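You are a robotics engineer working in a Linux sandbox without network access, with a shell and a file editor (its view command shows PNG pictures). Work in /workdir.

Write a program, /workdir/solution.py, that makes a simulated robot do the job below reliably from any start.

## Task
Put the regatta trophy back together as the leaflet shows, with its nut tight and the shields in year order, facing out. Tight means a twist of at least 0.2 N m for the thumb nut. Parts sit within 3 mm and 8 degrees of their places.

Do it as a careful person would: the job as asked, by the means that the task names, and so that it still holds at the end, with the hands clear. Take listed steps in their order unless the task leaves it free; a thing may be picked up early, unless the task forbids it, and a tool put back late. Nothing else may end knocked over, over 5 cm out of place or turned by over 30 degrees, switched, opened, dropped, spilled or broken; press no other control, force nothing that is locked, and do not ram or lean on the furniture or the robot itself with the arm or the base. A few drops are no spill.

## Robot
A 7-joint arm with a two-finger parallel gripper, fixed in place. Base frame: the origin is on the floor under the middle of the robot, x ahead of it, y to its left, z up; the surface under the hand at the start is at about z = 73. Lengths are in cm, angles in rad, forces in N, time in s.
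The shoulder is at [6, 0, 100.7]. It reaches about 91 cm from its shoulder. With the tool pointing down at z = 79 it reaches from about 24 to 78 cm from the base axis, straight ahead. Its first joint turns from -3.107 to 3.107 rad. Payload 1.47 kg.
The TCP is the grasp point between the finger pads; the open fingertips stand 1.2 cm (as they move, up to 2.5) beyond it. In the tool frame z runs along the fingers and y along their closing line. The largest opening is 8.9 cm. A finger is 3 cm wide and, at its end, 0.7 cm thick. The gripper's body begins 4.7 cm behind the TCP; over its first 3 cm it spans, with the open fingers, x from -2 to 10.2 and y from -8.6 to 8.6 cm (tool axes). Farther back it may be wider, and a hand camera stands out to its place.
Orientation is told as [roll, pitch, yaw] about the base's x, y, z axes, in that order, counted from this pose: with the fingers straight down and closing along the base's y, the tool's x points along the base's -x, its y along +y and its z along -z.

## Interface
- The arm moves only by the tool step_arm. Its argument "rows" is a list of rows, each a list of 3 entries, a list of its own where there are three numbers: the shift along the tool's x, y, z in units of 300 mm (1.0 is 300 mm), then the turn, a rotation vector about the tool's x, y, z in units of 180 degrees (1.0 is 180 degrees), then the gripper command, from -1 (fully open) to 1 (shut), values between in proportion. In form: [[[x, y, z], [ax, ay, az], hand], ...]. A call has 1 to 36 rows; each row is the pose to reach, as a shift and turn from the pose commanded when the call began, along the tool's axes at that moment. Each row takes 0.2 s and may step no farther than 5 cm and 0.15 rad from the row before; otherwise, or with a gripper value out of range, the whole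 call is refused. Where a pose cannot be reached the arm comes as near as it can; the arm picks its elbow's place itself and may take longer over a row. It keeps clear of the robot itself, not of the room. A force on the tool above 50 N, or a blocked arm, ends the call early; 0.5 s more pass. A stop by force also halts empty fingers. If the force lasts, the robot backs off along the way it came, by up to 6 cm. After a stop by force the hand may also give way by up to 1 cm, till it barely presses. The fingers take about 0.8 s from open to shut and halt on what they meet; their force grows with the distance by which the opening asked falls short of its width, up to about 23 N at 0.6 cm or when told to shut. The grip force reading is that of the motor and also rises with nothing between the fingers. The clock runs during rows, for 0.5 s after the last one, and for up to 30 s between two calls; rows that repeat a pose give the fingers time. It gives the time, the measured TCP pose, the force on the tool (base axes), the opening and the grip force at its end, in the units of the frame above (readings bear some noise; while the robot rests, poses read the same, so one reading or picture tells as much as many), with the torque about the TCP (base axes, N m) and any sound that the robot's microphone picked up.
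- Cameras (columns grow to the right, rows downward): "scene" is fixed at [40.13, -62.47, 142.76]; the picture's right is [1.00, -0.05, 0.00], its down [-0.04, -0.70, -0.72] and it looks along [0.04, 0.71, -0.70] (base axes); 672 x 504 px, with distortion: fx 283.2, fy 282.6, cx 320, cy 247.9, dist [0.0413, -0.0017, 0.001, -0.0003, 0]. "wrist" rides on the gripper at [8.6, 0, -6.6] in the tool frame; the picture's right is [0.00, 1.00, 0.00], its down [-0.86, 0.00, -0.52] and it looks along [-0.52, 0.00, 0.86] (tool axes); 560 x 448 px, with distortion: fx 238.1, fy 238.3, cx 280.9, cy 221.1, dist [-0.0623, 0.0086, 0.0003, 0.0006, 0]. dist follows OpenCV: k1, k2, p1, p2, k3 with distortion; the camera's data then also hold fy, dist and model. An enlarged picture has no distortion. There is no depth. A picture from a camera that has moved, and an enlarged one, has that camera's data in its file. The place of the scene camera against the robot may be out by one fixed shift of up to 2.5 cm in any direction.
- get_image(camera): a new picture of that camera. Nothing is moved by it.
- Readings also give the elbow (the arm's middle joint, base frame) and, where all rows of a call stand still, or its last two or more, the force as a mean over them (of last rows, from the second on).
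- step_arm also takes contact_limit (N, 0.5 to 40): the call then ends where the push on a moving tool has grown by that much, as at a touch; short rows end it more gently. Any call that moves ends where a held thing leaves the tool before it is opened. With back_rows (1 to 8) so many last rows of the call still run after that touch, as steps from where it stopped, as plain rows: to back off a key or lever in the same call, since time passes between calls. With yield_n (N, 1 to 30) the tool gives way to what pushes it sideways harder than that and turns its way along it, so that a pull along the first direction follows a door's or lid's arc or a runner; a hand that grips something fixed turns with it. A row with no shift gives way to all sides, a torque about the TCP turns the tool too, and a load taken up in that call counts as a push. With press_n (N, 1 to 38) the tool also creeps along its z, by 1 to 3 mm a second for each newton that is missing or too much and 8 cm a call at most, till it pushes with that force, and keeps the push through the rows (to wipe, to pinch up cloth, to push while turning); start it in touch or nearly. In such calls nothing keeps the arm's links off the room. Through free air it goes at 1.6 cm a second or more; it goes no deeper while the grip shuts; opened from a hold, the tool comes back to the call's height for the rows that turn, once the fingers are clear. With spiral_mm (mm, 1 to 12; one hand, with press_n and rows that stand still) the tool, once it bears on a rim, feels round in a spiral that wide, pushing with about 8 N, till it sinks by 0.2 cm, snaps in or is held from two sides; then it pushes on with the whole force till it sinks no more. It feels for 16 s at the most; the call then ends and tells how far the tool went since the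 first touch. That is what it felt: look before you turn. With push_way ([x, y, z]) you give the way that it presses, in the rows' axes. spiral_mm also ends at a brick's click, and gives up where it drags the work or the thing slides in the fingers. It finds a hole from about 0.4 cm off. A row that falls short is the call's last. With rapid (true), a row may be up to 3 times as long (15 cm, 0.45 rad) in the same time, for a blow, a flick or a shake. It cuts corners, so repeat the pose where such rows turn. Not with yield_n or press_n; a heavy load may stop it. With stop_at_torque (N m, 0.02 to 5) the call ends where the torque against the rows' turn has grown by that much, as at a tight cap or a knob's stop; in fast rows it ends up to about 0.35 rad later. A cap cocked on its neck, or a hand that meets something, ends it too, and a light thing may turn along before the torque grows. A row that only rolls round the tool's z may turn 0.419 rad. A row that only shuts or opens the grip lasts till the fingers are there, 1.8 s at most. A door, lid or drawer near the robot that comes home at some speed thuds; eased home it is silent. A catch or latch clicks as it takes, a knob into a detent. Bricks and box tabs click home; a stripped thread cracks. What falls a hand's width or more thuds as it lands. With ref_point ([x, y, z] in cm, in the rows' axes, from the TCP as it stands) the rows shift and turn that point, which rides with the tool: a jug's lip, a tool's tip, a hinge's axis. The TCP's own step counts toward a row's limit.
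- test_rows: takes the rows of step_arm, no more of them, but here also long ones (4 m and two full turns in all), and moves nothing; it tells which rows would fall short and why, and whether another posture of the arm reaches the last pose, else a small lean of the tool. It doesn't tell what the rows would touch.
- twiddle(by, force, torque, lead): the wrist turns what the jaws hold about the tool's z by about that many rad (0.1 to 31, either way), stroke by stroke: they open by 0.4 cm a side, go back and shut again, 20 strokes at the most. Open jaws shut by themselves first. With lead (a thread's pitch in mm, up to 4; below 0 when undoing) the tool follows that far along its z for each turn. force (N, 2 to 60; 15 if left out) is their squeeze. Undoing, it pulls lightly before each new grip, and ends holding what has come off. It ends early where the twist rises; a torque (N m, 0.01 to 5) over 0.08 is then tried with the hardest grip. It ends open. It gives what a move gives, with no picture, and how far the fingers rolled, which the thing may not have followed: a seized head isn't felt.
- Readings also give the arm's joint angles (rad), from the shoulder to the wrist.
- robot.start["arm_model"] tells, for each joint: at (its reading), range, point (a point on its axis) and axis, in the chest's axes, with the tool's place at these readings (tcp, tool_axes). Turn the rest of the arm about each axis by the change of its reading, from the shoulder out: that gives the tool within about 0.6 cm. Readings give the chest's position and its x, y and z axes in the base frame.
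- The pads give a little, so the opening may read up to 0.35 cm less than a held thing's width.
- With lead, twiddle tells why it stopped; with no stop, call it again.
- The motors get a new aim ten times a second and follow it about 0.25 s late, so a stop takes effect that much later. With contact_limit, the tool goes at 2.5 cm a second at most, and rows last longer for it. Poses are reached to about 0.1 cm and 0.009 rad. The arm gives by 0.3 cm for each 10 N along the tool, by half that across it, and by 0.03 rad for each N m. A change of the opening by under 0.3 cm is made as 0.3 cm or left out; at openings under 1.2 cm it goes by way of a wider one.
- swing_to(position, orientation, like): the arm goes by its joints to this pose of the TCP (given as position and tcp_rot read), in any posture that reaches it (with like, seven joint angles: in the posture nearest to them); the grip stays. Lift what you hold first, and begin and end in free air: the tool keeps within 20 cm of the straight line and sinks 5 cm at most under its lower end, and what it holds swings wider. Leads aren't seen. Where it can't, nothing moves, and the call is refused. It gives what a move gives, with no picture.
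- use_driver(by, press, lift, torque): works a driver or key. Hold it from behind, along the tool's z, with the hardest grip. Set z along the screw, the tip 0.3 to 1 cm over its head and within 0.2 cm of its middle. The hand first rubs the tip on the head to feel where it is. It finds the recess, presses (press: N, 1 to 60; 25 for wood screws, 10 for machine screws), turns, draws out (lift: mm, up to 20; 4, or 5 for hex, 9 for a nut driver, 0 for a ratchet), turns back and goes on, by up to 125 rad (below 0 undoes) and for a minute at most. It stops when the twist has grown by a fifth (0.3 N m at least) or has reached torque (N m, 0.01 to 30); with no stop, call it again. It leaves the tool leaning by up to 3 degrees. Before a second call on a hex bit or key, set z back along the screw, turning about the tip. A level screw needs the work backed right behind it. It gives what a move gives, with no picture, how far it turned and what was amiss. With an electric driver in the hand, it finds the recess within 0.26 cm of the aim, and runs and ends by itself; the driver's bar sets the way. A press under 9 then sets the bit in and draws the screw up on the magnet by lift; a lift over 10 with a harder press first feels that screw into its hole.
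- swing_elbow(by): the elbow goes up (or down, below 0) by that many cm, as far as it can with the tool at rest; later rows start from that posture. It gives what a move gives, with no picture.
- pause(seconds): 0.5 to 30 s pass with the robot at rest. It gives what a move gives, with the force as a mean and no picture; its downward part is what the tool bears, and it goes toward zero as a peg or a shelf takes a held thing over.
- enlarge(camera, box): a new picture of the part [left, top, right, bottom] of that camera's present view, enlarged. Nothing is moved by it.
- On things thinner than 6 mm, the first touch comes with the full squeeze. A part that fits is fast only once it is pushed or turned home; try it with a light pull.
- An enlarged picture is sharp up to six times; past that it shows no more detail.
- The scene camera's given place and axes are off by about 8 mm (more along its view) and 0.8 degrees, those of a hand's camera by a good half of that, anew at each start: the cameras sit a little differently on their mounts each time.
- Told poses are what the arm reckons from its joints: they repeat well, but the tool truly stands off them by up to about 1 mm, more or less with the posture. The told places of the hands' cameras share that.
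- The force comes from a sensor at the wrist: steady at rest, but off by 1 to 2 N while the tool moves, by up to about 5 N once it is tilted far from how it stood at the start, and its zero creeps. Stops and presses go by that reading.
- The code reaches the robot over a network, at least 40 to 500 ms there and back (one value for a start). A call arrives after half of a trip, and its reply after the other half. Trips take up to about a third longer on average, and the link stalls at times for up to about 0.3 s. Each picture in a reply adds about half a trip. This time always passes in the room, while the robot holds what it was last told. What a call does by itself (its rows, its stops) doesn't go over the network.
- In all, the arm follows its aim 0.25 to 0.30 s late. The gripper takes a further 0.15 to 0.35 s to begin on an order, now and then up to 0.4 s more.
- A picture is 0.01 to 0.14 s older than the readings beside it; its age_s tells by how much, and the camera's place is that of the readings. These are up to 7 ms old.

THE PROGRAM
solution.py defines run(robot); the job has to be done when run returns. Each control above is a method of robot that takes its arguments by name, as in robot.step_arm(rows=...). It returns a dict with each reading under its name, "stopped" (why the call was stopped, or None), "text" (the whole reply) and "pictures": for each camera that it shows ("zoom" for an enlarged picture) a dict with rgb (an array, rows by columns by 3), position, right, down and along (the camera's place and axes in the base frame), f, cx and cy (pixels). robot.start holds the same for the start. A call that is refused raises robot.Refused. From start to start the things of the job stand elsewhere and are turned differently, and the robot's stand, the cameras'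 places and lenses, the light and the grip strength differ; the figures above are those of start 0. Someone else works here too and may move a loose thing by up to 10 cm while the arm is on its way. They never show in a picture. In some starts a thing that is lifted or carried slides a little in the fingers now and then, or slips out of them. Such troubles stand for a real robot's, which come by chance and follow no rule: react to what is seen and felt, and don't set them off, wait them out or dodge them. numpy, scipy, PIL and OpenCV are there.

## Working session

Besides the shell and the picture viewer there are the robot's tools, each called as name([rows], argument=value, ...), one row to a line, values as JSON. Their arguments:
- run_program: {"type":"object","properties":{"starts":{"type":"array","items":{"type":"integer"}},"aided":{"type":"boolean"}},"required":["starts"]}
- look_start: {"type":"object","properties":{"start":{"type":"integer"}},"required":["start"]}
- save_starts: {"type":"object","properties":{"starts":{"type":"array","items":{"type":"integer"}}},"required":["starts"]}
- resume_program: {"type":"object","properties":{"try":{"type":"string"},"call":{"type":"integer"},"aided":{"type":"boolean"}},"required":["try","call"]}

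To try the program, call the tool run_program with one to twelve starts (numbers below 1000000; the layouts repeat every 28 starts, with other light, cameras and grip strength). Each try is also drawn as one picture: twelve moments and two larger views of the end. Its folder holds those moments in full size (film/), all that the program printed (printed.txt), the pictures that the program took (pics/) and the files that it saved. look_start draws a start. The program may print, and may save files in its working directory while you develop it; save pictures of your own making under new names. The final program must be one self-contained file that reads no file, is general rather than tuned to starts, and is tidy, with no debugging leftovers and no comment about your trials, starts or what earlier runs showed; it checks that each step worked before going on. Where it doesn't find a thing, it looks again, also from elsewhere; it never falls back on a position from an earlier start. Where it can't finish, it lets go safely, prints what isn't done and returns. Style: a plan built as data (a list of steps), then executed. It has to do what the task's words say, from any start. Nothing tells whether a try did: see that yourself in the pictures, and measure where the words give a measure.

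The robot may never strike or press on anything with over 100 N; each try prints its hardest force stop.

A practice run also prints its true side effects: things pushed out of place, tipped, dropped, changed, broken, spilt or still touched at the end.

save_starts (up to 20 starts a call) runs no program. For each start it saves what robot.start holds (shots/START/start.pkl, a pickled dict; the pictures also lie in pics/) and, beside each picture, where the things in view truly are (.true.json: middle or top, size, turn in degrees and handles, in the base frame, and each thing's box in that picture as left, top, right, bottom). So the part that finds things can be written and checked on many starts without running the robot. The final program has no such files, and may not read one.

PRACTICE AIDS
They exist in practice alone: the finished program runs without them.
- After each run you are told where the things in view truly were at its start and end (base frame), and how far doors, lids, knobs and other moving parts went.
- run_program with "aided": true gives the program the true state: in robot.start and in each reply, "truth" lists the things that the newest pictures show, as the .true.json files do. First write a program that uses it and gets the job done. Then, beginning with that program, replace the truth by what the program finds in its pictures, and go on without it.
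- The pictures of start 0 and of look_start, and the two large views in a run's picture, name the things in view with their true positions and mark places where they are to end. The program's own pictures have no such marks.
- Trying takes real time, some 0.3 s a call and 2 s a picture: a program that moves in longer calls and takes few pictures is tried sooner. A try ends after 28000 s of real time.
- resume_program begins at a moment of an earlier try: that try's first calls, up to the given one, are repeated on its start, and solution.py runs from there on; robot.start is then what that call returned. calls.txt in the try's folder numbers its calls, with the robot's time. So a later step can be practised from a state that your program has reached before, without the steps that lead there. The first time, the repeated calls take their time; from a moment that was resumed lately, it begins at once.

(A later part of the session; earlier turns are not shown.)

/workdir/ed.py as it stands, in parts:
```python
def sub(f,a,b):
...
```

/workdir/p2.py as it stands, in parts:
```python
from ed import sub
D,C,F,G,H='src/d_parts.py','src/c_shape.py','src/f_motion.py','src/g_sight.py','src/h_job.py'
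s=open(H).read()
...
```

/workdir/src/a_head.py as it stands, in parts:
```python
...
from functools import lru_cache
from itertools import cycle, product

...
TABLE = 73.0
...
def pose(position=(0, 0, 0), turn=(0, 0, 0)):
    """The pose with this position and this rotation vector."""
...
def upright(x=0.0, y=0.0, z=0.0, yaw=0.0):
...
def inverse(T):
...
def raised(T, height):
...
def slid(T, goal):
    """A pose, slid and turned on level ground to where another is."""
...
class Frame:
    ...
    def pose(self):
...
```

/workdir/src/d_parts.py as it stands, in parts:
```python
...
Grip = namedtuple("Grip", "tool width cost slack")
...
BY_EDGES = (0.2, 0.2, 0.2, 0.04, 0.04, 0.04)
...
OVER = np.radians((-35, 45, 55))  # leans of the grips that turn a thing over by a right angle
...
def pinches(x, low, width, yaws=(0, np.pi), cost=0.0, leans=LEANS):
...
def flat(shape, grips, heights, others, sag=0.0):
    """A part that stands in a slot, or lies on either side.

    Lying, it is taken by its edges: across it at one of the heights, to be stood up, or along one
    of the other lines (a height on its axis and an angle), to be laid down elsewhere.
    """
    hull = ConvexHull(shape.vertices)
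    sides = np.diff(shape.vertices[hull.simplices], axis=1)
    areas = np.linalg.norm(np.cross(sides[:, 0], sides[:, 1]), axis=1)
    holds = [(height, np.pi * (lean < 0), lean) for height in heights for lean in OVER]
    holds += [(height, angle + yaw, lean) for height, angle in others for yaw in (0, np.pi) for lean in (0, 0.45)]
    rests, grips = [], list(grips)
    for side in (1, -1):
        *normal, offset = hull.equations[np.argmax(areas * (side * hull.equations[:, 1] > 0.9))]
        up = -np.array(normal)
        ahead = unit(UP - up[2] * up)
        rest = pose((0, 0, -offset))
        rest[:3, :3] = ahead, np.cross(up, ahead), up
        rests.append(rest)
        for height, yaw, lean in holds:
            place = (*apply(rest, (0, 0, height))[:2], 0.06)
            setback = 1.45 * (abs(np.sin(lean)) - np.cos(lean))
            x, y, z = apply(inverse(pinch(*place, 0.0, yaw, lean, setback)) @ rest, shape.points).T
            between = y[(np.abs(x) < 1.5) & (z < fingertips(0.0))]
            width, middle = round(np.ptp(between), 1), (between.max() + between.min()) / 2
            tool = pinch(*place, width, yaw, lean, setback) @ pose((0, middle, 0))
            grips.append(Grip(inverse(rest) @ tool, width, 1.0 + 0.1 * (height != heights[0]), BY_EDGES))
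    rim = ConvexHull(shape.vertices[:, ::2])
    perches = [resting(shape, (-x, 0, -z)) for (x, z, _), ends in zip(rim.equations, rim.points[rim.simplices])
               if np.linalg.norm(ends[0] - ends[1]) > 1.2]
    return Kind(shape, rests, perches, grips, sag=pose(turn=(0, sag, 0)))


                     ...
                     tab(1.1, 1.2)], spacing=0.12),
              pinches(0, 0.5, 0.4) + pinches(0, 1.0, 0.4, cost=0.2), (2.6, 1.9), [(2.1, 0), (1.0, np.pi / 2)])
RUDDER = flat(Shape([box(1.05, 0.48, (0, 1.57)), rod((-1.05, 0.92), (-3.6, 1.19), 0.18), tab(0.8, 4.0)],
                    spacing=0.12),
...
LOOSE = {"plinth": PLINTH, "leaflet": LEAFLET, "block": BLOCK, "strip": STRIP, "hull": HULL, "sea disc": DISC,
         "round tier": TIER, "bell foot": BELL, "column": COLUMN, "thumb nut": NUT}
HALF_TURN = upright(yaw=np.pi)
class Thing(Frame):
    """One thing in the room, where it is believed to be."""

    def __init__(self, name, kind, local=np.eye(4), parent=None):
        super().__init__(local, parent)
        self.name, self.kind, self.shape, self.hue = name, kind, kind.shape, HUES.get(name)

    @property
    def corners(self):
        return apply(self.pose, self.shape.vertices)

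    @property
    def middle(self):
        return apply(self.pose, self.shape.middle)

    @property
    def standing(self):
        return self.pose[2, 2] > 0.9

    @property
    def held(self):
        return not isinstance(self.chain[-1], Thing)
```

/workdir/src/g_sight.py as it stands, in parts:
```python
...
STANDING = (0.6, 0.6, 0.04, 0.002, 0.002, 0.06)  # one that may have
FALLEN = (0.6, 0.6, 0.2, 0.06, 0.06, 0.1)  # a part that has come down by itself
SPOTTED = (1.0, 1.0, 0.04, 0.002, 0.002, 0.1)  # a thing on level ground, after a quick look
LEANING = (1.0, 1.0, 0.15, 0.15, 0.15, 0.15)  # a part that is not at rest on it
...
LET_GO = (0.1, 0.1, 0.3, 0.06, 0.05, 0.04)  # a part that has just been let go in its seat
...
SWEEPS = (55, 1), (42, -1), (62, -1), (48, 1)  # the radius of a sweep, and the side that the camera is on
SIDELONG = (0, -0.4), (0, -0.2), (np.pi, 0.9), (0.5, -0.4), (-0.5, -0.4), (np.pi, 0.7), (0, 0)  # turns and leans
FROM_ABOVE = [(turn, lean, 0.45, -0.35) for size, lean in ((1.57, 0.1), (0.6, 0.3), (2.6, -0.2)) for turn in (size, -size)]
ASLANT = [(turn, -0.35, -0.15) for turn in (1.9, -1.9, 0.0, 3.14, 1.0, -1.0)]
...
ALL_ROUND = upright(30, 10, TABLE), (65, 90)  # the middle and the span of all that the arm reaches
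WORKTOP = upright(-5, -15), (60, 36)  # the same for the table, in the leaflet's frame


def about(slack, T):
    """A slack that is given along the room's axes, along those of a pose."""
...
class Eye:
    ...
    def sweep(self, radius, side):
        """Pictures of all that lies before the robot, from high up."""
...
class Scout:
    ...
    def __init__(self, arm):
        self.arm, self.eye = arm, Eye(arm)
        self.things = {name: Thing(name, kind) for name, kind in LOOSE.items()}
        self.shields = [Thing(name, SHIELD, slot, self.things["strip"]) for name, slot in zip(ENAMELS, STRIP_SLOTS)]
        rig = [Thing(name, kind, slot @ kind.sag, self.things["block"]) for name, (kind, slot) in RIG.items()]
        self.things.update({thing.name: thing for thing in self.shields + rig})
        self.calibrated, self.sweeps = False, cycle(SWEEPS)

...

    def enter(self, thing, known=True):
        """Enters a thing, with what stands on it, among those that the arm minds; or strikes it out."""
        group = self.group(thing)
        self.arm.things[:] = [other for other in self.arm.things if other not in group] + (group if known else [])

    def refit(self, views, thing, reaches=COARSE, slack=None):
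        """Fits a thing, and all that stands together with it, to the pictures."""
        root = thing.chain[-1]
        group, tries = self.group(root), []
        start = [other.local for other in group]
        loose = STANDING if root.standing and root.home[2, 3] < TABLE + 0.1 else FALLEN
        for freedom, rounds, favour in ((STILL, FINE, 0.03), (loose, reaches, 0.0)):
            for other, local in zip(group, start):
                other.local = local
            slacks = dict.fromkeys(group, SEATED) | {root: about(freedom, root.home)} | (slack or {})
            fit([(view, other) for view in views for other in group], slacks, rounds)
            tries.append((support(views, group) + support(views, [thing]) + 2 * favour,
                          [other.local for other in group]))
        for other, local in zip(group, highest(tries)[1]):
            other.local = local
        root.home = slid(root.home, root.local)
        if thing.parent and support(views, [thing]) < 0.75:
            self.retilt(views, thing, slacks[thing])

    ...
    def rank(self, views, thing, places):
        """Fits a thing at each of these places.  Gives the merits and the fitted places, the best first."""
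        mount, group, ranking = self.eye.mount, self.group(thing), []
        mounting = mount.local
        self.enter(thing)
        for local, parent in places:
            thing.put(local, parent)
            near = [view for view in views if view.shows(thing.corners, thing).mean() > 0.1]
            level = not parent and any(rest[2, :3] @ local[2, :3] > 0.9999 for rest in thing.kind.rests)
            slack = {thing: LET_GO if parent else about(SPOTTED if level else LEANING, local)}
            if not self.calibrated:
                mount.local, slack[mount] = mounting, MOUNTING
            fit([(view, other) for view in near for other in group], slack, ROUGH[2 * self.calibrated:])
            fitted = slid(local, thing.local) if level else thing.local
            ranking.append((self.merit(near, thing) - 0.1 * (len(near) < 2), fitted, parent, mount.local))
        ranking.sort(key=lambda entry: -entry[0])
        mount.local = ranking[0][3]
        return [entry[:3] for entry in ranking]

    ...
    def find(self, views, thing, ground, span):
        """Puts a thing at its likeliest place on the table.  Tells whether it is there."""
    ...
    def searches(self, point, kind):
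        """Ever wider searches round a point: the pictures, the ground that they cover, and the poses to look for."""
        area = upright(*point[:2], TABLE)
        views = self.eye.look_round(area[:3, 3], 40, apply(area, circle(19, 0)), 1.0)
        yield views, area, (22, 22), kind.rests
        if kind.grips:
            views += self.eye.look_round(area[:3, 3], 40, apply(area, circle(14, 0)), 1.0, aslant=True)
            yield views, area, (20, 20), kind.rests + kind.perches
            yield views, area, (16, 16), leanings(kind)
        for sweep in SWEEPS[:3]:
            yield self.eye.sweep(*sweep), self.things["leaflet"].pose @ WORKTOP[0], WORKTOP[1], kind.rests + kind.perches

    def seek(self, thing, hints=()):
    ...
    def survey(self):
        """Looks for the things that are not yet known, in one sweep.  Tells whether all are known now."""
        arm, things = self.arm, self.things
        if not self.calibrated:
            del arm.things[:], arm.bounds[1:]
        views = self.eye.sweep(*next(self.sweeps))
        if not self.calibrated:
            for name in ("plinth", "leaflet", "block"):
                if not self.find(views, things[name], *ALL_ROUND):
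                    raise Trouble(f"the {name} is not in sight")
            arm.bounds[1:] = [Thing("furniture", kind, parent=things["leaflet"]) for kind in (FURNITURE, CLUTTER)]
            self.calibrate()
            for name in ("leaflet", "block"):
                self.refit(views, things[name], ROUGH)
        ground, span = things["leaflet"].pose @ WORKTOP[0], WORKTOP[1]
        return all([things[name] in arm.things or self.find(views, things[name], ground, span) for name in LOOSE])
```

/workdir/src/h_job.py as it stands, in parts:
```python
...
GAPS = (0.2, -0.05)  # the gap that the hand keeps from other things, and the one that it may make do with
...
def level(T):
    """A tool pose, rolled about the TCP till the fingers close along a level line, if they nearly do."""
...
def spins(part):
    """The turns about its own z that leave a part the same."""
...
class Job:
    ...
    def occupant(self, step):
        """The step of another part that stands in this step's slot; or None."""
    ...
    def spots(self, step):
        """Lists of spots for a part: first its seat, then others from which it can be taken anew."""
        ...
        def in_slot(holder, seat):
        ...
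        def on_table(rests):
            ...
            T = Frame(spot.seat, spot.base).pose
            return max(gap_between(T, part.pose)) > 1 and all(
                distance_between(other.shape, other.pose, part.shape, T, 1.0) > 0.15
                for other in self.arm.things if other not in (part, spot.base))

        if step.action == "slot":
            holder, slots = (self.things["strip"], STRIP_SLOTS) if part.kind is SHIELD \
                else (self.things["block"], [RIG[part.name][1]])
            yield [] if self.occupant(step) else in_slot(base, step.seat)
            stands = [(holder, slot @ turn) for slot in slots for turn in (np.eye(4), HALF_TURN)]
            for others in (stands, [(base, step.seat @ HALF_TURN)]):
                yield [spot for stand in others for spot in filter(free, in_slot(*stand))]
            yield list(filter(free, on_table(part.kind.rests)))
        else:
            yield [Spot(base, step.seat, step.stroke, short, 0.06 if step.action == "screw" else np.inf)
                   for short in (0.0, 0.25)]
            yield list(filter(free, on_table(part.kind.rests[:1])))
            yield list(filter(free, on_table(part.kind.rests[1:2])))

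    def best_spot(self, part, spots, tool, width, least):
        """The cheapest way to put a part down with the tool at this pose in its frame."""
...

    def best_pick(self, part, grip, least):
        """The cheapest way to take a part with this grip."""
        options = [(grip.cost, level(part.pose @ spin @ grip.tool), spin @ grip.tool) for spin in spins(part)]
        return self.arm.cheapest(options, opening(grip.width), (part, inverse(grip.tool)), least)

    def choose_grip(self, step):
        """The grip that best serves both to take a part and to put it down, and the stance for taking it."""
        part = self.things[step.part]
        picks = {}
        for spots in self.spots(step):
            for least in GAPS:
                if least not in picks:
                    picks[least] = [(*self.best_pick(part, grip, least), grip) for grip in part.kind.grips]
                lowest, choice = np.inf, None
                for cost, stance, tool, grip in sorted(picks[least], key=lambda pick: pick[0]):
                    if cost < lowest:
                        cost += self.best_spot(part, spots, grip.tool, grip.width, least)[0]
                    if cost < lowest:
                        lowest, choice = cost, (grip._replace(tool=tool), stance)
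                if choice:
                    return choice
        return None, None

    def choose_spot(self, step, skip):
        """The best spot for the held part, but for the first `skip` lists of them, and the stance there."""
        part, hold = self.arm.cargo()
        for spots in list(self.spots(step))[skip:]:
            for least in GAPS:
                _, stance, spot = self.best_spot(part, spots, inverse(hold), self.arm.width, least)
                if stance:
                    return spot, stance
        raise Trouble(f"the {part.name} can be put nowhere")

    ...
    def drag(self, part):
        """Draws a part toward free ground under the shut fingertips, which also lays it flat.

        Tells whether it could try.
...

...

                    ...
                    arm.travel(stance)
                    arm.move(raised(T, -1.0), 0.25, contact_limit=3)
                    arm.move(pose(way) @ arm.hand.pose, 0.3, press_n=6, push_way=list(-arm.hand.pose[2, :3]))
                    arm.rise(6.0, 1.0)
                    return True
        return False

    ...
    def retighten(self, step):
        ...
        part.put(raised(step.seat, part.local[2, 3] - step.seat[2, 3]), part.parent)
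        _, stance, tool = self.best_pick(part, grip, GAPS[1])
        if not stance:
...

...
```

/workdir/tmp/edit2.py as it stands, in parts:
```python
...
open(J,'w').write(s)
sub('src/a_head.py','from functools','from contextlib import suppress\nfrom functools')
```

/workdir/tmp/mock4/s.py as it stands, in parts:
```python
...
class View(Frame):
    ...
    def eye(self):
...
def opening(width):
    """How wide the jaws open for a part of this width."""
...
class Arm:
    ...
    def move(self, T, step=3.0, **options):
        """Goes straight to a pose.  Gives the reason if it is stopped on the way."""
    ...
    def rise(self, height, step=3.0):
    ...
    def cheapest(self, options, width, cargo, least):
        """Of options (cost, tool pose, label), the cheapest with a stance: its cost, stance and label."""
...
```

```bash
cd /workdir && cat src/f_motion.py; cat dev_log.py; cat sum.sh; cat sum2.sh; cat ed.py
```

```text
# ---------------------------------------------------------------- moving

Stance = namedtuple("Stance", "tool rise angles cost")  # the angles are those with the tool raised by `rise`


def opening(width):
    """How wide the jaws open for a part of this width."""
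    return min(width + (1.4 if width < THIN else 1.0), 8.9)


def awkwardness(T):
    """How far a tool pose is from pointing straight down, in the ways that matter."""
    if T[2, 2] > -0.45 or abs(T[2, 1]) > 0.37:
        return np.inf
    return float(np.arccos(min(-T[2, 2], 1.0)) + 0.1 * (T[2, 0] < -0.1))


class Arm:
    """Moves the hand among the things whose places are known."""

    def __init__(self, robot):
        self.robot, self.linkage = robot, Linkage(robot.start)
        self.hand, self.bias, self.jaws = Frame(), np.eye(4), -1.0
        self.things = []
        self.bounds = [Thing("pillar", PILLAR, pose(self.linkage.shoulder))]
        self.refused, self.leeway = [], 0.0
        self.load, self.load_width = None, 0.0
        self.note(robot.start)

    def note(self, reading):
        T = pose(reading["position"])
        T[:3, :3] = Rotation.from_euler("xyz", reading["tcp_rot"]).as_matrix()
        self.told = T @ DOWNWARD
        self.hand.put(self.told @ self.bias)
        self.reading, self.angles = reading, np.array(reading["joint angles"])
        self.width = round(max(reading["width"], 0.0), 1)

    def align(self, T):
        """Takes the hand to be at this pose, where the arm reckons a slightly different one."""
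        self.bias = inverse(self.told) @ T
        self.hand.put(T)

    def call(self, control, **arguments):
        """Works one of the robot's controls.  Gives the reason if it was stopped."""
        try:
            self.note(getattr(self.robot, control)(**arguments))
        except self.robot.Refused as refusal:
            raise Refusal(f"refused: {refusal}") from None
        stopped = self.reading["stopped"]
        if self.load and ("left the tool" in (stopped or "") or self.reading["width"] < self.load_width / 2):
            part, self.load = self.load, None
            part.put(part.pose)
            raise Missing(part, "has slipped out of the fingers")
        return stopped

    def move(self, T, step=3.0, **options):
        """Goes straight to a pose.  Gives the reason if it is stopped on the way."""
        while True:
            D = inverse(self.hand.pose) @ T
            shift, turn = D[:3, 3], turn_of(D)
            count = int(max(np.linalg.norm(shift) / step, np.linalg.norm(turn) / 0.1)) + 1
            parts = [min(k / count, 1.0) for k in range(1, count + 2)][:36]
            rows = [[list(part * shift / 30), list(part * turn / np.pi), self.jaws] for part in parts]
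            stopped = self.call("step_arm", rows=rows, **options)
            if stopped or parts[-1] == 1.0 or gap_between(self.hand.pose, T)[0] > np.linalg.norm(shift) - 0.5:
                return stopped

    def reach(self, T, step=3.0, **options):
        """Goes straight to a pose, through what should be free air."""
        stopped = self.move(T, step, **options)
        if not stopped and gap_between(self.hand.pose, T)[0] > 0.3:
            stopped = self.move(T, step, **options)
        if stopped or gap_between(self.hand.pose, T)[0] > 0.6:
            raise Trouble(f"the hand did not get there: {stopped}")

    def rise(self, height, step=3.0):
        self.move(raised(self.hand.pose, height), step)

    def set_jaws(self, width):
        self.jaws = float(np.clip(1 - (width - 0.07) / 4.44, -1, 1))
        self.call("step_arm", rows=[[[0, 0, 0], [0, 0, 0], self.jaws]] * 3)

    def cargo(self):
        """The held thing and its pose in the tool's frame; or None."""
        return self.load and (self.load, inverse(self.hand.pose) @ self.load.pose)

    def clearance(self, T, width, cargo=None, angles=None, skip=None, most=3.0):
        """The least gap between the room's things and the arm with its tool at T.

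        Round a part that is skipped, the hand may feel its way into the clutter's room by the leeway.
        """
        leeway = self.leeway if skip else 0.0
        bodies = [(GRIPPER, T, 0.5), (fingers(round(width, 1)), T, 0.0)]
        if cargo:
            skip = cargo[0]
            bodies.append((skip.shape, T @ cargo[1], 0.0))
        standing = [(thing.shape, thing.pose, leeway * (thing.kind is CLUTTER))
                    for thing in self.bounds + self.things if thing is not skip and thing is not self.load]
        for shape, A, spare in bodies:
            most = min(most, underside(shape, A) - TABLE - spare + 0.3)
            for other, B, give in standing:
                most = distance_between(shape, A, other, B, most + spare - give) - spare + give
        if angles is not None:
            elbow, wrist = self.linkage.forward(angles)[1][[3, 5]]
            links = np.vstack([np.linspace(elbow, wrist, 10), np.linspace(wrist, apply(T, -24.7 * UP), 3)])
            most = min(most, links[:, 2].min() - TABLE - 7.0)
            for other, B, _ in standing[1:]:
                most = other.distance(apply(inverse(B), links), most + 7.0) - 7.0
        return most

    def posture(self, T, rise, width, skip=None):
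        """The best stance in which the arm gets to T and to `rise` above it; or None."""
        options = []
        for swivel in (0.0, 0.4, -0.4, 0.8, -0.8, 1.15, -1.15):
            low = self.linkage.solve(T, swivel)
            high = None if low is None else self.linkage.solve(raised(T, rise), swivel, low)
            ease = min(self.linkage.ease(low), self.linkage.ease(high))
            if ease > 0.1 and abs(high[6] - low[6]) < 1 and high[5] * low[5] > 0 \
                    and all(np.abs(high - other).max() > 0.15 for other in self.refused) \
                    and self.clearance(T, width, None, low, skip, 1.0) > 0.1:
                cost = 3 * max(0.3 - ease, 0) + 0.5 * abs(swivel) + 0.02 * abs(high[6]) + 0.3 * (high[5] < 0)
                options.append(Stance(T, rise, high, cost))
            if options and ease > 0.3:
                break
        return min(options, key=lambda option: option.cost, default=None)

    def stance(self, T, width, cargo, least=0.2):
        """How the hand can come straight down on T, and go up again, with and without a part; or None."""
        part, hold = cargo
        if awkwardness(T) == np.inf:
            return None
        gap = self.clearance(T, width, skip=part, most=1.0)
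        if gap < least or all(self.linkage.solve(T, swivel) is None for swivel in (0.0, 0.8)):
            return None
        over = apply(T @ hold, part.shape.vertices)[:, 2].max() - underside(fingers(round(width, 1)), T)
        hovers = []
        for rise in np.arange(1.5, 25, 1.5):
            gap = min(gap, self.clearance(raised(T, rise), width, skip=part, most=1.0))
            if gap < least:
                break
            room = self.clearance(raised(T, rise), width, cargo, most=2.0) if rise > max(over + 1.5, 4.0) else 0
            if room > 0.6:
                hovers.append((rise, awkwardness(T) + 2 * max(0.45 - gap, 0) + 0.5 * (room < 1.3)))
            if room > 1.3:
                break
        for rise, cost in reversed(hovers):
            found = self.posture(T, rise, width, part)
            if found:
                return found._replace(cost=found.cost + cost)
        return None

    def cheapest(self, options, width, cargo, least):
        """Of options (cost, tool pose, label), the cheapest with a stance: its cost, stance and label."""
        best = np.inf, None, None
        for cost, T, label in sorted(options, key=lambda option: option[0] + awkwardness(option[1])):
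            if cost + awkwardness(T) >= best[0] - 0.03:
                break
            stance = self.stance(T, width, cargo, least)
            if stance and cost + stance.cost < best[0]:
                best = cost + stance.cost, stance, label
        return best

    def retreat(self):
        """Goes straight up till the hand and its load are clear of all that is known."""
        if self.jaws == 1 and not self.load:
            self.set_jaws(opening(self.load_width))
        for height in np.arange(0, 22, 2.0):
            if self.clearance(raised(self.hand.pose, height), self.width, self.cargo()) > 1.5:
                break
        self.rise(height + 1.0, 1.0)

    def aloft(self, angles, height):
        """A posture over the given one with hand and load that high above the table; or None."""
        T = self.linkage.forward(angles)[0]
        bodies = [(GRIPPER, T), (fingers(self.width), T)]
        if self.load:
            bodies.append((self.load.shape, T @ self.cargo()[1]))
        lowest = min(underside(*body) for body in bodies)
        if lowest >= TABLE + height:
            return angles
        inward = np.r_[unit(self.linkage.shoulder[:2] - T[:2, 3]), 0]
        for pull in (0, 4, -4, 8, -8, 12, 18):
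            above = pose(pull * inward) @ raised(T, TABLE + height - lowest)
            found = self.linkage.solve(above, angles[2], angles)
            if found is not None:
                found[6] = np.clip(angles[6] + wrap(found[6] - angles[6]), -2.9, 2.9)
            if self.linkage.ease(found) > 0.1:
                return found
        return None

    def route(self, goal):
        """Postures that lead to the goal with room to spare on the way; a load is kept low."""
        def room(angles):
            return self.clearance(self.linkage.forward(angles)[0], self.width, self.cargo(), angles)

        def legs(postures, length):
            for a, b in zip(postures, postures[1:]):
                count = int(np.ceil((np.abs(b - a) * (1, 1, 1, 1, 0.5, 0.5, 0.25)).max() / length))
                yield from np.linspace(a, b, count + 1)[1:]

        needed = 0.8 * min(room(self.angles), room(goal)) - 0.1
        nearby = gap_between(self.hand.pose, self.linkage.forward(goal)[0])[0] < 8
        for height in (0,) * nearby + (7, 11) * bool(self.load) + (17, 22, 27, 32, 37):
            postures = [self.angles, self.aloft(self.angles, height), self.aloft(goal, height), goal]
            if all(angles is not None for angles in postures) \
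                    and all(room(angles) >= needed for angles in legs(postures, 0.03)):
                return list(legs(postures, 0.7))
        raise Trouble("no free way for the arm")

    def swing(self, angles, T):
        """Goes to a posture, with the tool at T; in short, wary moves where the robot will not swing."""
        turn = Rotation.from_matrix((T @ DOWNWARD)[:3, :3]).as_euler("xyz")
        try:
            stopped = self.call("swing_to", position=list(T[:3, 3]), orientation=list(turn), like=list(angles))
        except Refusal:
            for between in np.linspace(self.angles, angles, 6)[1:-1]:
                self.reach(self.linkage.forward(between)[0], contact_limit=12)
            stopped = self.move(T, contact_limit=12)
        if stopped:
            raise Trouble(stopped)

    def travel(self, stance):
        """Goes through free air to the raised pose of a stance."""
        goal = raised(stance.tool, stance.rise)
        try:
            for angles in self.route(stance.angles)[:-1]:
                self.swing(angles, self.linkage.forward(angles)[0])
            self.swing(stance.angles, goal)
            self.reach(goal)
        except Missing:
            raise
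        except Trouble:
            self.refused.append(stance.angles)
            raise



# ---- development hooks
import pickle, time, traceback
DEV = {"n": 0, "truth": {}, "calls": 0}
np.set_printoptions(precision=3, suppress=True, linewidth=170)
def draw(v, things, gamma=0.75):
    im = ((v.rgb[..., ::-1] / 255.) ** gamma * 255).astype(np.uint8).copy()
    for t in things:
        pts, w, px, n = v.outline(t)
        if not len(px): continue
        r = max(1.2, 0.05 / v.pixel_size(pts.mean(0)))
        off, cl = v.edges_near(px, n, r)
        for p, o, c in zip(px, off, cl):
            cv2.circle(im, (int(round(p[0] * 16)), int(round(p[1] * 16))), 10, (0, 255, 0) if abs(o) < r and c > 0.4 else (255, 0, 255), -1, cv2.LINE_AA, 4)
    return im
def state():
    job = DEV["job"]
    return dict(call=DEV["calls"], mount=job.eye.mount.local, hand=job.arm.hand.pose, width=job.arm.width, hold=(job.hold.home, job.hold.local),
                on_tool=job.eye.on_tool, grip=job.grip and tuple(job.grip), known=[t.name for t in job.arm.things], angles=job.arm.angles, load_width=job.arm.load_width, tight=job.tight,
                things={t.name: (t.home, t.local, getattr(t.parent, "name", None if t.parent is None else "hold")) for t in job.things.values()})
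def log(word, views, things, extra=""):
    DEV["n"] += 1
    name = f"{DEV['n']:03d}_{word}_{things[0].name.split()[0]}"
    t = things[0]; ims = []
    for v in views:
        im = draw(v, things); cv2.putText(im, name, (4, 14), 0, 0.5, (0, 255, 255), 1); ims.append(cv2.resize(im, (560, 448)))
    if ims: cv2.imwrite(name + ".jpg", np.hstack(ims[:3]))
    offs = [np.array(x["centre"]) - t.middle for v in views[-1:] for x in v.truth or [] if t.name.split()[-1] in x["name"] or t.name in x["name"]]
    if offs: extra += f" true-off {min(offs, key=np.linalg.norm).round(1)}"
    if offs and word == "rank": extra += " " + str([(x["centre"][2], x["tilt"]) for x in views[-1].truth if x["name"].split()[-1] in (t.name.split()[-1], "sail") and x["tilt"] > 8])
    print(" ", name, "c", DEV["calls"], [round(support(views, [x]), 2) for x in things[:1] + things[:1][0].chain[1:][-1:] if isinstance(x, Thing)], extra)
    pickle.dump(dict(state(), views=[(v.pic, v.told_hand, v.width, v.truth) for v in views]), open(name + ".pkl", "wb"))
def delta(f):
    D = inverse(f.home) @ f.local; return f"{D[:3,3].round(2)} {np.degrees(turn_of(D)).round(1)}"
class Spy:
    def __init__(s, r): s.r = r; s.start = r.start; s.Refused = r.Refused; s.take(r.start)
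    def take(s, rep):
        cur = {}
        for t in rep.get("truth") or []: cur.setdefault(t["name"], []).append(t)
        for n, ts in cur.items():
            old = DEV["truth"].get(n); held = DEV.get("job") and DEV["job"].arm.load
            if old and n != "year shield" and np.linalg.norm(np.subtract(old[0]["centre"], ts[0]["centre"])) > 0.45 and not (held and (held.name.split()[-1] in n or held.name in n)):
                print("   MOVED", n, old[0]["centre"], ts[0]["centre"], old[0]["yaw"], ts[0]["yaw"], ts[0]["tilt"], "call", DEV["calls"])
        DEV["truth"].update(cur); DEV["last_truth"] = rep.get("truth")
        if rep.get("pictures"): DEV["pic"] = list(rep["pictures"].values())[0]
    def __getattr__(s, name):
        def call(**kw):
            try: rep = getattr(s.r, name)(**kw)
            except s.Refused as e: print("   REFUSED", name, str(e)[:150]); raise
            finally: DEV["calls"] += 1
            s.take(rep)
            if rep["stopped"] or name == "twiddle" or "press_n" in kw or "heard" in rep["text"]:
                print("   ", name, "c", DEV["calls"], rep["position"], rep["ft_force"], "w", rep["width"], "spiral" * ("press_n" in kw), (rep["stopped"] or "")[:70], [l for l in rep["text"].split("\n") if l.startswith("heard")] or "")
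            return rep
        return call
def wrap_method(cls, name, after=None, before=None):
    f = getattr(cls, name)
    def g(self, *a, **k):
        if before: before(self, *a, **k)
        try: out = f(self, *a, **k)
        except (Trouble, Defeat) as e:
            if after: after(self, e, *a, **k)
            raise
        if after: after(self, out, *a, **k)
        return out
    setattr(cls, name, g)
def on_look(eye, v, *a, **k):
    if isinstance(v, View): DEV["view"] = v; v.pic, v.told_hand, v.width, v.truth = DEV["pic"], eye.arm.hand.pose, eye.arm.width, DEV["last_truth"]
wrap_method(Eye, "look", on_look)
wrap_method(Scout, "confirm", lambda s, out, views, thing, *a, **k: log("MISS" if out else "conf", views, [thing] + [t for t in s.group(thing.chain[-1]) if t is not thing], delta(thing) if thing.parent else ""))
wrap_method(Job, "refit_load", lambda j, out, *a, **k: log("held", [DEV["view"]], [j.arm.load], delta(j.hold) + f" w{j.arm.reading['width']}" + (f" home {j.hold.home[:3,3].round(2)} {np.degrees(turn_of(j.hold.home)).round(1)}" if gap_between(j.hold.home, np.eye(4))[0] > 0.25 or gap_between(j.hold.home, np.eye(4))[1] > 0.04 else "")))
def on_rank(s, out, views, thing, places):
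    keep = thing.home, thing.local, thing.parent; thing.put(*out[0][1:])
    vs = sorted(views, key=lambda v: -v.outline(thing)[1].sum())
    log("rank", vs, s.group(thing), str([(round(m, 2), *Frame(T, p).pose[:3, 3].round(1).tolist(), round(T[2, 2], 1), p and p.name) for m, T, p in out[:3]]).replace("np.float64", ""))
    thing.home, thing.local, thing.parent = keep
wrap_method(Scout, "rank", on_rank)
wrap_method(Scout, "single_out", lambda s, out, thing, *a: print("  single_out", thing.name, out, thing.middle.round(1), thing.pose[2, :3].round(2), "merit", DEV.get("merit"), "cpu", round(time.process_time())))
wrap_method(Scout, "merit", lambda s, out, *a: DEV.update(merit=round(float(out), 2)))
wrap_method(Scout, "calibrate", lambda s, out: print("  calibrated", out, delta(s.eye.mount), "c", DEV["calls"]))
def before_read(s, views, shields):
    for sh in shields: print("   face", sh.local[:3, 3].round(1), [f and (round(float(f[0]), 2), int(f[1]), f[2].round(2).tolist()) for f in (v.face(sh) for v in views)])
plain_read = Scout.read_shields
Scout.read_shields = lambda s, views, shields: (before_read(s, views, shields), plain_read(views, shields))[1]
wrap_method(Eye, "centre", lambda e, out: print("   centre", e.on_tool[:3, 3].round(2), "bias", e.arm.bias[:3, 3].round(2)))
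wrap_method(Job, "sound", lambda j, out, *a: print("   sounded", j.hold.local[:3, 3].round(2)))
wrap_method(Job, "drag", lambda j, out, part: print("  drag", part.name, out))
def lean(T): return round(float(np.degrees(np.arccos(min(1, -T[2, 2])))) * (1 if T[2, 0] > -0.01 else -1))
wrap_method(Job, "choose_grip", lambda j, out, step: isinstance(out, tuple) and out[0] and print("  grip w", out[0].width, "lean", lean(out[1].tool), "cost", round(out[1].cost, 2), "rise", out[1].rise, out[1].angles.round(1)))
wrap_method(Job, "choose_spot", lambda j, out, step, skip: isinstance(out, tuple) and print("  spot", out[0].base and out[0].base.name, out[0].seat[:3, 3].round(1), round(out[0].seat[2, 2], 1), "short", out[0].short, "lean", lean(out[1].tool), "cost", round(out[1].cost, 2), "rise", out[1].rise, out[1].angles.round(1)))
wrap_method(Job, "insert", lambda j, out, spot: j.arm.load and print("   inserted", j.offset(spot).round(2), j.arm.reading["ft_force"]))
wrap_method(Job, "mount", before=lambda j, step: j.done(step) or print(step.part, "c", DEV["calls"], "t", j.arm.reading["clock"], "cpu", round(time.process_time())))
wrap_method(Job, "__init__", lambda j, out, robot: DEV.update(job=j))
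clean_run = run
def front_view(job):
    plinth = job.things["plinth"]
    if plinth in job.arm.things and any(job.eye.visit(apply(plinth.pose, (0, -4.5, 5)), d, yaw_of(plinth.pose) + 1.57, (-0.2, -0.4, 0)) for d in (26, 32, 38)):
        v = job.eye.look(np.vstack([s.corners for s in job.scout.shields]), 2.0); job.scout.confirm([v], plinth); before_read(job.scout, [v], job.scout.shields)
        cv2.imwrite("front.png", v.rgb[..., ::-1])
def run(robot):
    try:
        clean_run(Spy(robot))
        if "front" in DEVOPT: front_view(DEV["job"])
    except Exception: traceback.print_exc(file=__import__("sys").stdout)
    print("END c", DEV["calls"], "t", DEV["job"].arm.reading["clock"], "cpu", round(time.process_time())); print(" " * 3000)
DEVOPT = {"front"}
#!/bin/bash
# sum.sh RUN: one block per start
for d in runs/$1_start*; do echo "== ${d#runs/}"; grep -h "faked\|sounded\|trying\|REFUSED\|Stop\|Not done\|together\|Traceback\|spiral\|drag" $d/printed.txt | sed 's/step_arm c [0-9]* .*spiral stopped.*sank.*/S+/; s/step_arm c [0-9]* .*spiral.*/S-/; s/overlap left.*//; s/faked slide//; s/; trying again//; s/sounded.*/snd/' | cut -c1-90 | tr '\n' '|' | sed 's/  */ /g'; echo; done
#!/bin/bash
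# sum2.sh RUN START: the story of the drops
grep -h "##\|trying\|single_out\|REFUSED\|Stop\|together\|Traceback\|Error\|  spot" runs/$1_start$2/printed.txt | grep -v "single_out \(strip\|hull\|round\|bell\|column\|thumb\|sea\).*cpu [0-9]\{1,2\}$" | sed 's/; trying again//; s/ cpu [0-9]*//; s/ shield//; s/single_out [a-z]*/SO/; s/  spot \([A-Za-z]*\).*lean \([-0-9]*\).*/>\1 \2/; s/.*slipped out of the fingers/slip/; s/.*drawn into the open/DRAG/; s/ merit//; s/True/T/; s/False.*\] /F /; s/: stopped.*//; s/the [a-z]* is not/not/; s/too many.*//' | cut -c1-70 | tr '\n' '|' | sed 's/  */ /g; s/## dropped/\n## /g; s/\[ /[/g' | cut -c1-${3:-420}; echo
def sub(f,a,b):
    s=open(f).read(); assert s.count(a)==1,(f,a,s.count(a)); open(f,'w').write(s.replace(a,b))
```

```bash
cd /workdir && mkdir -p old/src_run023 && cp src/* old/src_run023/ && cat > p3.py <<'EOF'
from ed import sub
# at rest
sub("src/d_parts.py", '''    @property
    def held(self):''', '''    @property
    def at_rest(self):
        """Whether it is expected to lie by itself on level ground."""
        return self.parent is None and any(rest[2, :3] @ self.home[2, :3] > 0.9999 for rest in self.kind.rests)

    @property
    def held(self):''')
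sub("src/g_sight.py", "loose = STANDING if root.standing and root.home[2, 3] < TABLE + 0.1 else FALLEN", "loose = STANDING if root.at_rest else FALLEN")
sub("src/g_sight.py", '''            level = not parent and any(rest[2, :3] @ local[2, :3] > 0.9999 for rest in thing.kind.rests)
            slack = {thing: LET_GO if parent else about(SPOTTED if level else LEANING, local)}''', '''            slack = {thing: LET_GO if parent else about(SPOTTED if thing.at_rest else LEANING, local)}''')
sub("src/g_sight.py", "slid(local, thing.local) if level else thing.local", "slid(local, thing.local) if thing.at_rest else thing.local")
sub("src/g_sight.py", "FALLEN = (0.6, 0.6, 0.2, 0.06, 0.06, 0.1)  # a part that has come down by itself", "FALLEN = (0.6, 0.6, 0.2, 0.06, 0.06, 0.1)  # a part that has come down on its edge, or against something")
sub("src/g_sight.py", "self.calibrated, self.sweeps = False, cycle(SWEEPS)", "self.calibrated, self.sweeps = False, cycle(SWEEPS[:1] + SWEEPS)")
sub("src/g_sight.py", "FROM_ABOVE = [(turn, lean, 0.45, -0.35) for size, lean in ((1.57, 0.1), (0.6, 0.3), (2.6, -0.2)) for turn in (size, -size)]",
 "FROM_ABOVE = [(side * turn, lean, 0.45, -0.35) for turn, lean in ((1.57, 0.1), (0.6, 0.3), (2.6, -0.2))\n              for side in (1, -1)]")
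sub("src/g_sight.py", '''        for sweep in SWEEPS[:3]:
            yield self.eye.sweep(*sweep), self.things["leaflet"].pose @ WORKTOP[0], WORKTOP[1], kind.rests + kind.perches
''', '''        for sweep in SWEEPS[:3]:
            yield self.eye.sweep(*sweep), *self.worktop(), kind.rests + kind.perches
''')
sub("src/g_sight.py", '''        ground, span = things["leaflet"].pose @ WORKTOP[0], WORKTOP[1]
        return all([things[name] in arm.things or self.find(views, things[name], ground, span) for name in LOOSE])''',
'''        return all([things[name] in arm.things or self.find(views, things[name], *self.worktop()) for name in LOOSE])''')
sub("src/g_sight.py", '''WORKTOP = upright(-5, -15), (60, 36)  # the same for the table, in the leaflet's frame
''', '')
sub("src/g_sight.py", '''    def enter(self, thing, known=True):''', '''    def worktop(self):
        """The middle and the span of the table."""
        return self.things["leaflet"].pose @ upright(-5, -15), (60, 36)

    def enter(self, thing, known=True):''')
# grips
sub("src/d_parts.py", '''    Lying, it is taken by its edges: across it at one of the heights, to be stood up, or along one
    of the other lines (a height on its axis and an angle), to be laid down elsewhere.''', '''    Lying, it is taken by its edges: across it at one of the heights, to be stood up, or along one
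    of the other lines (a height on its axis and an angle), to be turned and laid down elsewhere.''')
sub("src/d_parts.py", '''    holds = [(height, np.pi * (lean < 0), lean) for height in heights for lean in OVER]
    holds += [(height, angle + yaw, lean) for height, angle in others for yaw in (0, np.pi) for lean in (0, 0.45)]''',
'''    holds = [(height, np.pi * (lean < 0), lean, 1.0 + 0.1 * (height != heights[0]))
             for height in heights for lean in OVER]
    holds += [(height, angle + yaw, lean, 1.1 + 2 * abs(angle) + 0.1 * abs(height - others[0][0]))
              for height, angle in others for yaw in (0, np.pi) for lean in (0, 0.45)]''')
sub("src/d_parts.py", "for height, yaw, lean in holds:", "for height, yaw, lean, cost in holds:")
sub("src/d_parts.py", "Grip(inverse(rest) @ tool, width, 1.0 + 0.1 * (height != heights[0]), BY_EDGES)", "Grip(inverse(rest) @ tool, width, cost, BY_EDGES)")
sub("src/d_parts.py", "pinches(0, 0.5, 0.4) + pinches(0, 1.0, 0.4, cost=0.2), (2.6, 1.9), [(2.1, 0), (1.0, np.pi / 2)])",
 "pinches(0, 0.5, 0.4) + pinches(0, 1.0, 0.4, cost=0.2), (2.6, 1.9),\n              [(2.1, 0), (0.8, 0), (3.2, 0), (1.8, 0.5), (1.8, -0.5), (1.3, 1.0), (1.3, -1.0), (1.0, np.pi / 2)])")
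# look-ahead
sub("src/a_head.py", "from itertools import cycle, product", "from itertools import cycle, islice, product")
sub("src/h_job.py", "for spots in list(self.spots(step))[skip:]:", "for spots in islice(self.spots(step), skip, None):")
sub("src/h_job.py", '''            yield [] if self.occupant(step) else in_slot(base, step.seat)
            stands = [(holder, slot @ turn) for slot in slots for turn in (np.eye(4), HALF_TURN)]
            for others in (stands, [(base, step.seat @ HALF_TURN)]):
                yield [spot for stand in others for spot in filter(free, in_slot(*stand))]
            yield list(filter(free, on_table(part.kind.rests)))
''', '''            seats = [] if self.occupant(step) else in_slot(base, step.seat)
            yield seats
            stands = [spot for slot in slots for turn in (np.eye(4), HALF_TURN)
                      for spot in filter(free, in_slot(holder, slot @ turn))]
            yield stands
            yield list(filter(free, in_slot(base, step.seat @ HALF_TURN)))
            grounds = list(filter(free, on_table(part.kind.rests)))
            yield from (self.handy(part, grounds, goals) for goals in (seats, stands))
            yield grounds
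''')
sub("src/h_job.py", '''    def best_pick(self, part, grip, least):
        """The cheapest way to take a part with this grip."""
        options = [(grip.cost, level(part.pose @ spin @ grip.tool), spin @ grip.tool) for spin in spins(part)]
        return self.arm.cheapest(options, opening(grip.width), (part, inverse(grip.tool)), least)
''', '''    def best_pick(self, part, T, grip, least):
        """The cheapest way to take a part with this grip, if it is at T."""
        options = [(grip.cost, level(T @ spin @ grip.tool), spin @ grip.tool) for spin in spins(part)]
        return self.arm.cheapest(options, opening(grip.width), (part, inverse(grip.tool)), least)

    def handy(self, part, grounds, goals):
        """The spots on the table from which one grip takes a part on to one of the goals."""
        grips = [grip for grip in part.kind.grips if self.best_spot(part, goals, grip.tool, grip.width, GAPS[0])[1]]
        return [spot for spot in grounds if any(self.best_pick(part, spot.seat, grip, GAPS[0])[1] for grip in grips)]
''')
sub("src/h_job.py", "[(*self.best_pick(part, grip, least), grip) for grip in part.kind.grips]", "[(*self.best_pick(part, part.pose, grip, least), grip) for grip in part.kind.grips]")
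sub("src/h_job.py", "self.best_pick(part, grip, GAPS[1])", "self.best_pick(part, part.pose, grip, GAPS[1])")
# drag
sub("src/h_job.py", '''                    arm.move(raised(T, -1.0), 0.25, contact_limit=3)
                    arm.move(pose(way) @ arm.hand.pose, 0.3, press_n=6, push_way=list(-arm.hand.pose[2, :3]))
                    arm.rise(6.0, 1.0)
''', '''                    arm.move(raised(T, -1.0), 0.15, contact_limit=3)
                    arm.rise(-0.12)
                    arm.move(pose(way) @ arm.hand.pose, 0.2, contact_limit=12)
                    arm.rise(6.0, 0.5)
''')
EOF
python p3.py && grep -n "WORKTOP\|best_pick" src/* t*.py dev*.py | grep -v "^src" | cut -c1-140; cat lib.py | head -60; cat mock.py | head -80
```

```text
t18.py:9:    c,st,tool=job.best_pick(part,g,0.2); c2,_,_=job.best_pick(part,g,-0.05)
import glob, pickle, os, time, json, sys
for f in sorted(glob.glob('/workdir/src/[a-z]_*.py')):
    if 'h_job' in f and os.environ.get('NOJOB'): continue
    exec(compile(open(f).read(),f,'exec'))
from montage import montage
np.set_printoptions(precision=3,suppress=True,linewidth=170)
def load(f): return pickle.load(open(f,'rb'))
def draw(v,things,scale=1.0,gamma=0.75):
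    im=((v.rgb[...,::-1]/255.)**gamma*255).astype(np.uint8)
    im=cv2.resize(im,None,fx=scale,fy=scale,interpolation=cv2.INTER_CUBIC)
    for t in things:
        pts,w,px,n=v.outline(t)
        if not len(px): continue
        r=max(1.2,0.05/v.pixel_size(pts.mean(0)))
        off,cl=v.edges_near(px,n,r)
        for p,o,c in zip(px,off,cl):
            q=(p+0.5)*scale-0.5
            cv2.circle(im,(int(round(q[0]*16)),int(round(q[1]*16))),10,(0,255,0) if abs(o)<r and c>0.4 else (255,0,255),-1,cv2.LINE_AA,4)
    return im
class FakeRobot:
    class Refused(Exception): pass
    def __init__(s,start): s.start=load(f'/workdir/shots/{start%28}/start.pkl'); s.start.setdefault('stopped',None)
NAMES={'plinth':'trophy plinth','round tier':'round tier','bell foot':'bell foot','column':'column','sea disc':'sea disc','thumb nut':'thumb nut','hull':'boat hull'}
def truth_of(s):
    tr={}
    for f in glob.glob(f'/workdir/shots/{s%28}/pics/*.true.json'):
        cur={}
        for t in json.load(open(f))['things']: cur.setdefault(t['name'],[]).append(t)
        for n,v in cur.items():
            if len(v)>=len(tr.get(n,[])): tr[n]=v
    for f in glob.glob(f'/workdir/runs/015_start*/truth.pkl'):
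        if int(f.split('_start')[1].split('/')[0])%28==s%28:
            for n,v in load(f).items(): tr.setdefault(n,v)
    T=lambda n:upright(*tr[n][0]['centre'][:2],TABLE,np.radians(tr[n][0]['yaw']))
    out={k:T(n) for k,n in NAMES.items() if n in tr}
    if 'hull' in out: out['hull']=out['hull']@upright(0.73)
    out['block']=T('rudder')@upright(-0.14,3.05); ys=tr['year shield']
    out['strip']=T('shield strip') if 'shield strip' in tr else upright(*np.mean([y['centre'][:2] for y in ys],0),TABLE,np.radians(ys[0]['yaw']))
    if 'leaflet' in tr: out['leaflet']=T('leaflet')
    elif os.path.exists(f'/workdir/runs/014_start{s%28}/true.pkl'): out['leaflet']=load(f'/workdir/runs/014_start{s%28}/true.pkl')['leaflet']
    return out,tr
def sweeps(s,mount,things=(),key='pic'):
    ds=[load(f'/workdir/runs/015_start{s}/sweep{k}.pkl') for k in range(7)]
    return [View(d[key],mount,[(fingers(d['width']),d['hand'])],things) for d in ds]
SW=[122,123,135,113,120,127,131,114,124,139,125]
def restore(f):
    """job and views from a logged moment"""
    d=load(f); s=int(f.split('_start')[1].split('/')[0]); job=Job(FakeRobot(s)); job.eye.mount.put(d['mount']); job.arm.hand.put(d['hand']); job.arm.width=d['width']; job.arm.angles=d['angles']
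    job.hold.put(d['hold'][0],job.arm.hand); job.hold.local=d['hold'][1]; job.arm.load_width=d['load_width']; job.scout.calibrated=True; job.grip=d.get('grip') and Grip(*d['grip']); job.eye.on_tool=d.get('on_tool',job.eye.on_tool)
    for n,(home,local,par) in d['things'].items():
        t=job.things[n]; t.put(home,None if par is None else job.hold if par=='hold' else job.things[par]); t.local=local
        if par=='hold': job.arm.load=t
    job.arm.things[:]=[job.things[n] for n in d['known']]
    job.arm.bounds[1:]=[Thing('furniture',k,parent=job.things['leaflet']) for k in (FURNITURE,CLUTTER)]
    views=[View(p,job.eye.mount,[(fingers(w),h)],job.arm.things) for p,h,w,_ in d['views']]
    for v,x in zip(views,d['views']): v.truth=x[3]
    return job,views
def moment(run,s,n): return restore(glob.glob(f'/workdir/runs/{run:03d}_start{s}/{n:03d}_*.pkl')[0])
"""crude stand-in for the robot: python mock.py layout [name:rest ...] (drops in flight), [move:name]"""
import sys, os
from lib import *
from t7 import setup
COL={'plinth':(70,35,25),'leaflet':(220,215,200),'block':(190,140,80),'strip':(190,140,80),'hull':(225,220,210),'sea disc':(35,110,100),'round tier':(45,40,36),'bell foot':(200,180,155),
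 'column':(50,58,105),'thumb nut':(200,143,52),'rudder':(200,143,52),'mainsail':(230,225,210),'jib':(150,30,30),'red shield':(160,47,28),'white shield':(220,183,152),'blue shield':(65,65,105),'yellow shield':(210,142,17),'green shield':(75,103,41)}
FACES={}
def faces(shape):
    if shape not in FACES:
        out=[]
        for pts in shape.corners:
            h=ConvexHull(pts); out.append((pts,h.simplices,h.equations[:,:3]))
        FACES[shape]=out
    return FACES[shape]
MARKS={'plinth':[oblong(4.2*i,-4.5,1.24,0.36,3.4) for i in range(-2,3)],'hull':[oblong(x,0,a,b,2.6) for x,a,b in((-6.0,0.85,0.26),(-2.9,0.76,0.26),(0,0.48,0.48),(7.6,0.85,0.26))],'leaflet':[apply(SHEET,oblong(12.6,4.75,6.5,3.4,0))]}
class Mock(FakeRobot):
    def __init__(s,layout,events=(),seed=0):
        super().__init__(layout); job,_=setup(layout); s.w=job.things; s.L=job.arm.linkage; s.T=job.arm.hand.pose; s.q=job.arm.angles; s.width=8.89; s.held=None; s.t=0
        s.rng=np.random.default_rng(seed); s.on_tool=job.eye.on_tool; s.err=pose((0.3,-0.3,0.5),(0.005,-0.004,0.006)); s.events=list(events); s.hand=Frame(s.T); s.pic0=s.start['pictures']['wrist']
        for sh,slot in zip(job.scout.shields,s.rng.permutation(5)): sh.put(STRIP_SLOTS[slot]@(HALF_TURN if s.rng.random()<0.5 else np.eye(4)),s.w['strip'])
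    def rep(s,stopped=None):
        s.hand.put(s.T); s.t+=1
        return dict(clock=s.t,position=list(s.T[:3,3].round(2)),tcp_rot=list(Rotation.from_matrix((s.T@DOWNWARD)[:3,:3]).as_euler('xyz')),width=s.width,stopped=stopped,text='',ft_force=[0,0,0],**{'joint angles':list(s.q)})
    def go(s,T):
        s.T=T; s.hand.put(T); q=s.L.solve(T,s.q[2],s.q); s.q=s.q if q is None else q
    def swing_to(s,position,orientation,like):
        T=pose(position); T[:3,:3]=Rotation.from_euler('xyz',orientation).as_matrix(); s.q=np.array(like); s.go(T@DOWNWARD)
        for e in s.events[:1]:
            if e[0]=='move' and np.linalg.norm(s.w[e[1]].middle-s.T[:3,3])<e[2]:
                t=s.w[e[1]]; t.put(pose((*e[3],0))@t.pose); s.events.pop(0); print('## moved',e)
            if e[0]=='drop' and s.held and s.held.name==e[1]:
                p=s.held; s.held=None; s.width=0; s.events.pop(0); rest=p.kind.rests[e[2]]
                for _ in range(500):
                    T=upright(*(s.T[:2,3]+s.rng.uniform(-9,9,2)),TABLE,s.rng.uniform(0,6.3))@rest
                    if all(distance_between(o.shape,o.pose,p.shape,T,2)>0.3 for o in s.w.values() if o is not p) and not any(o.shape.hides(T[None,:3,3],T[:3,3]+50*UP).any() for o in []): break
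                p.put(T); print('## dropped',e,T[:3,3]); return s.rep('the held thing left the tool')
        return s.rep()
    def low(s):
        pts=[apply(s.T,fingers(round(s.width,1)).vertices)]+([s.held.corners] if s.held else []); z=np.vstack(pts)[:,2].min()-TABLE
        if s.held and s.held.name=='thumb nut' and np.linalg.norm(s.held.pose[:2,3]-apply(s.w['plinth'].pose,(0,0.7,0))[:2])<1: z=s.held.pose[2,3]-TABLE-13.9
        return z
    def step_arm(s,rows,contact_limit=None,**k):
        assert 1<=len(rows)<=36; T0=s.T; prev=np.zeros(6)
        for sh,tu,g in rows:
            cur=np.r_[np.array(sh)*30,np.array(tu)*np.pi]; assert np.linalg.norm((cur-prev)[:3])<=5 and np.linalg.norm((cur-prev)[3:])<=0.15 and -1<=g<=1; prev=cur
        s.go(T0@pose(cur[:3],cur[3:])); stopped=None
        if s.low()<-0.03 and cur.any(): stopped='force'; s.go(raised(s.T,-s.low()))
        want=0.07+4.44*(1-g)
        if g==1 and not s.held:
            best=None
            for p in s.w.values():
                if not p.kind.grips: continue
                q=np.vstack([p.shape.points*f+p.shape.corners[-1].mean(0)*(1-f) for f in (1,0.8,0.6,0.4)]); q=apply(inverse(s.T)@p.pose,q); tip=fingertips(max(s.width-1.4,0.3))
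                q=q[(abs(q[:,0])<1.6)&(abs(q[:,1])<s.width/2+0.1)&(q[:,2]<tip)&(q[:,2]>tip-3.9)]
                if len(q) and (best is None or len(q)>len(best[1])): best=p,q
            s.width=0
            if best: s.held=best[0]; s.width=round(float(np.ptp(best[1][:,1])),2); s.held.put(pose((0,-(best[1][:,1].max()+best[1][:,1].min())/2,0))@inverse(s.T)@s.held.pose,s.hand)
        elif g<1:
            s.width=min(want,8.89)
            if s.held: s.release()
        return s.rep(stopped)
    def release(s):
        p,s.held=s.held,None; T=p.pose; p.put(T)
        seats=[(s.w[st.base],st.seat) for st in PLAN if st.part==p.name or 'shield' in p.name and 'shield' in (st.part or '')]+[(s.w['strip'],x) for x in STRIP_SLOTS]+[(s.w['block'],x[1]) for x in RIG.values()]
        for b,seat in seats:
            D=inverse(b.pose@seat)@T
            if np.hypot(*D[:2,3])<0.4 and abs(D[2,3])<3 and D[2,2]>0.98:
                print('## seated',p.name,D[:3,3].round(2)); p.put(seat@(HALF_TURN if D[0,0]<0 else np.eye(4)),b); return
        print('## put down',p.name,T[:3,3].round(1),T[2,:3].round(2),round(p.corners[:,2].min()-TABLE,2))
    def twiddle(s,**k):
        if not s.held: s.step_arm([[[0,0,0],[0,0,0],1]])
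        s.release(); s.width=3.3; return s.rep('the twist at the wrist rose to the torque asked for')
    def render(s,f,cx,cy):
        told=s.T@s.on_tool; cam=told@s.err; back=inverse(cam); im=np.zeros((896,1120,3),np.uint8); im[:]=(130,90,55); items=[]; light=unit(np.array([0.3,0.5,0.8]))
        def px(P):
            q=apply(back,P); return (((q[...,:2]/np.maximum(q[...,2:],0.5)*f+(cx,cy))*2+0.5).clip(-2e4,2e4)*16).round().astype(np.int32)
        for name,shape,T,col in [(t.name,t.shape,t.pose,COL[t.name]) for t in s.w.values()]+[('f',fingers(round(s.width,1)),s.T,(25,25,25))]:
            for k,(pts,simp,nor) in enumerate(faces(shape)):
                P=apply(T,pts); key=P[:,2].min()+0.01*P[:,2].max()
                if name=='plinth' and k: key=P[:,2].min()-0.1
```

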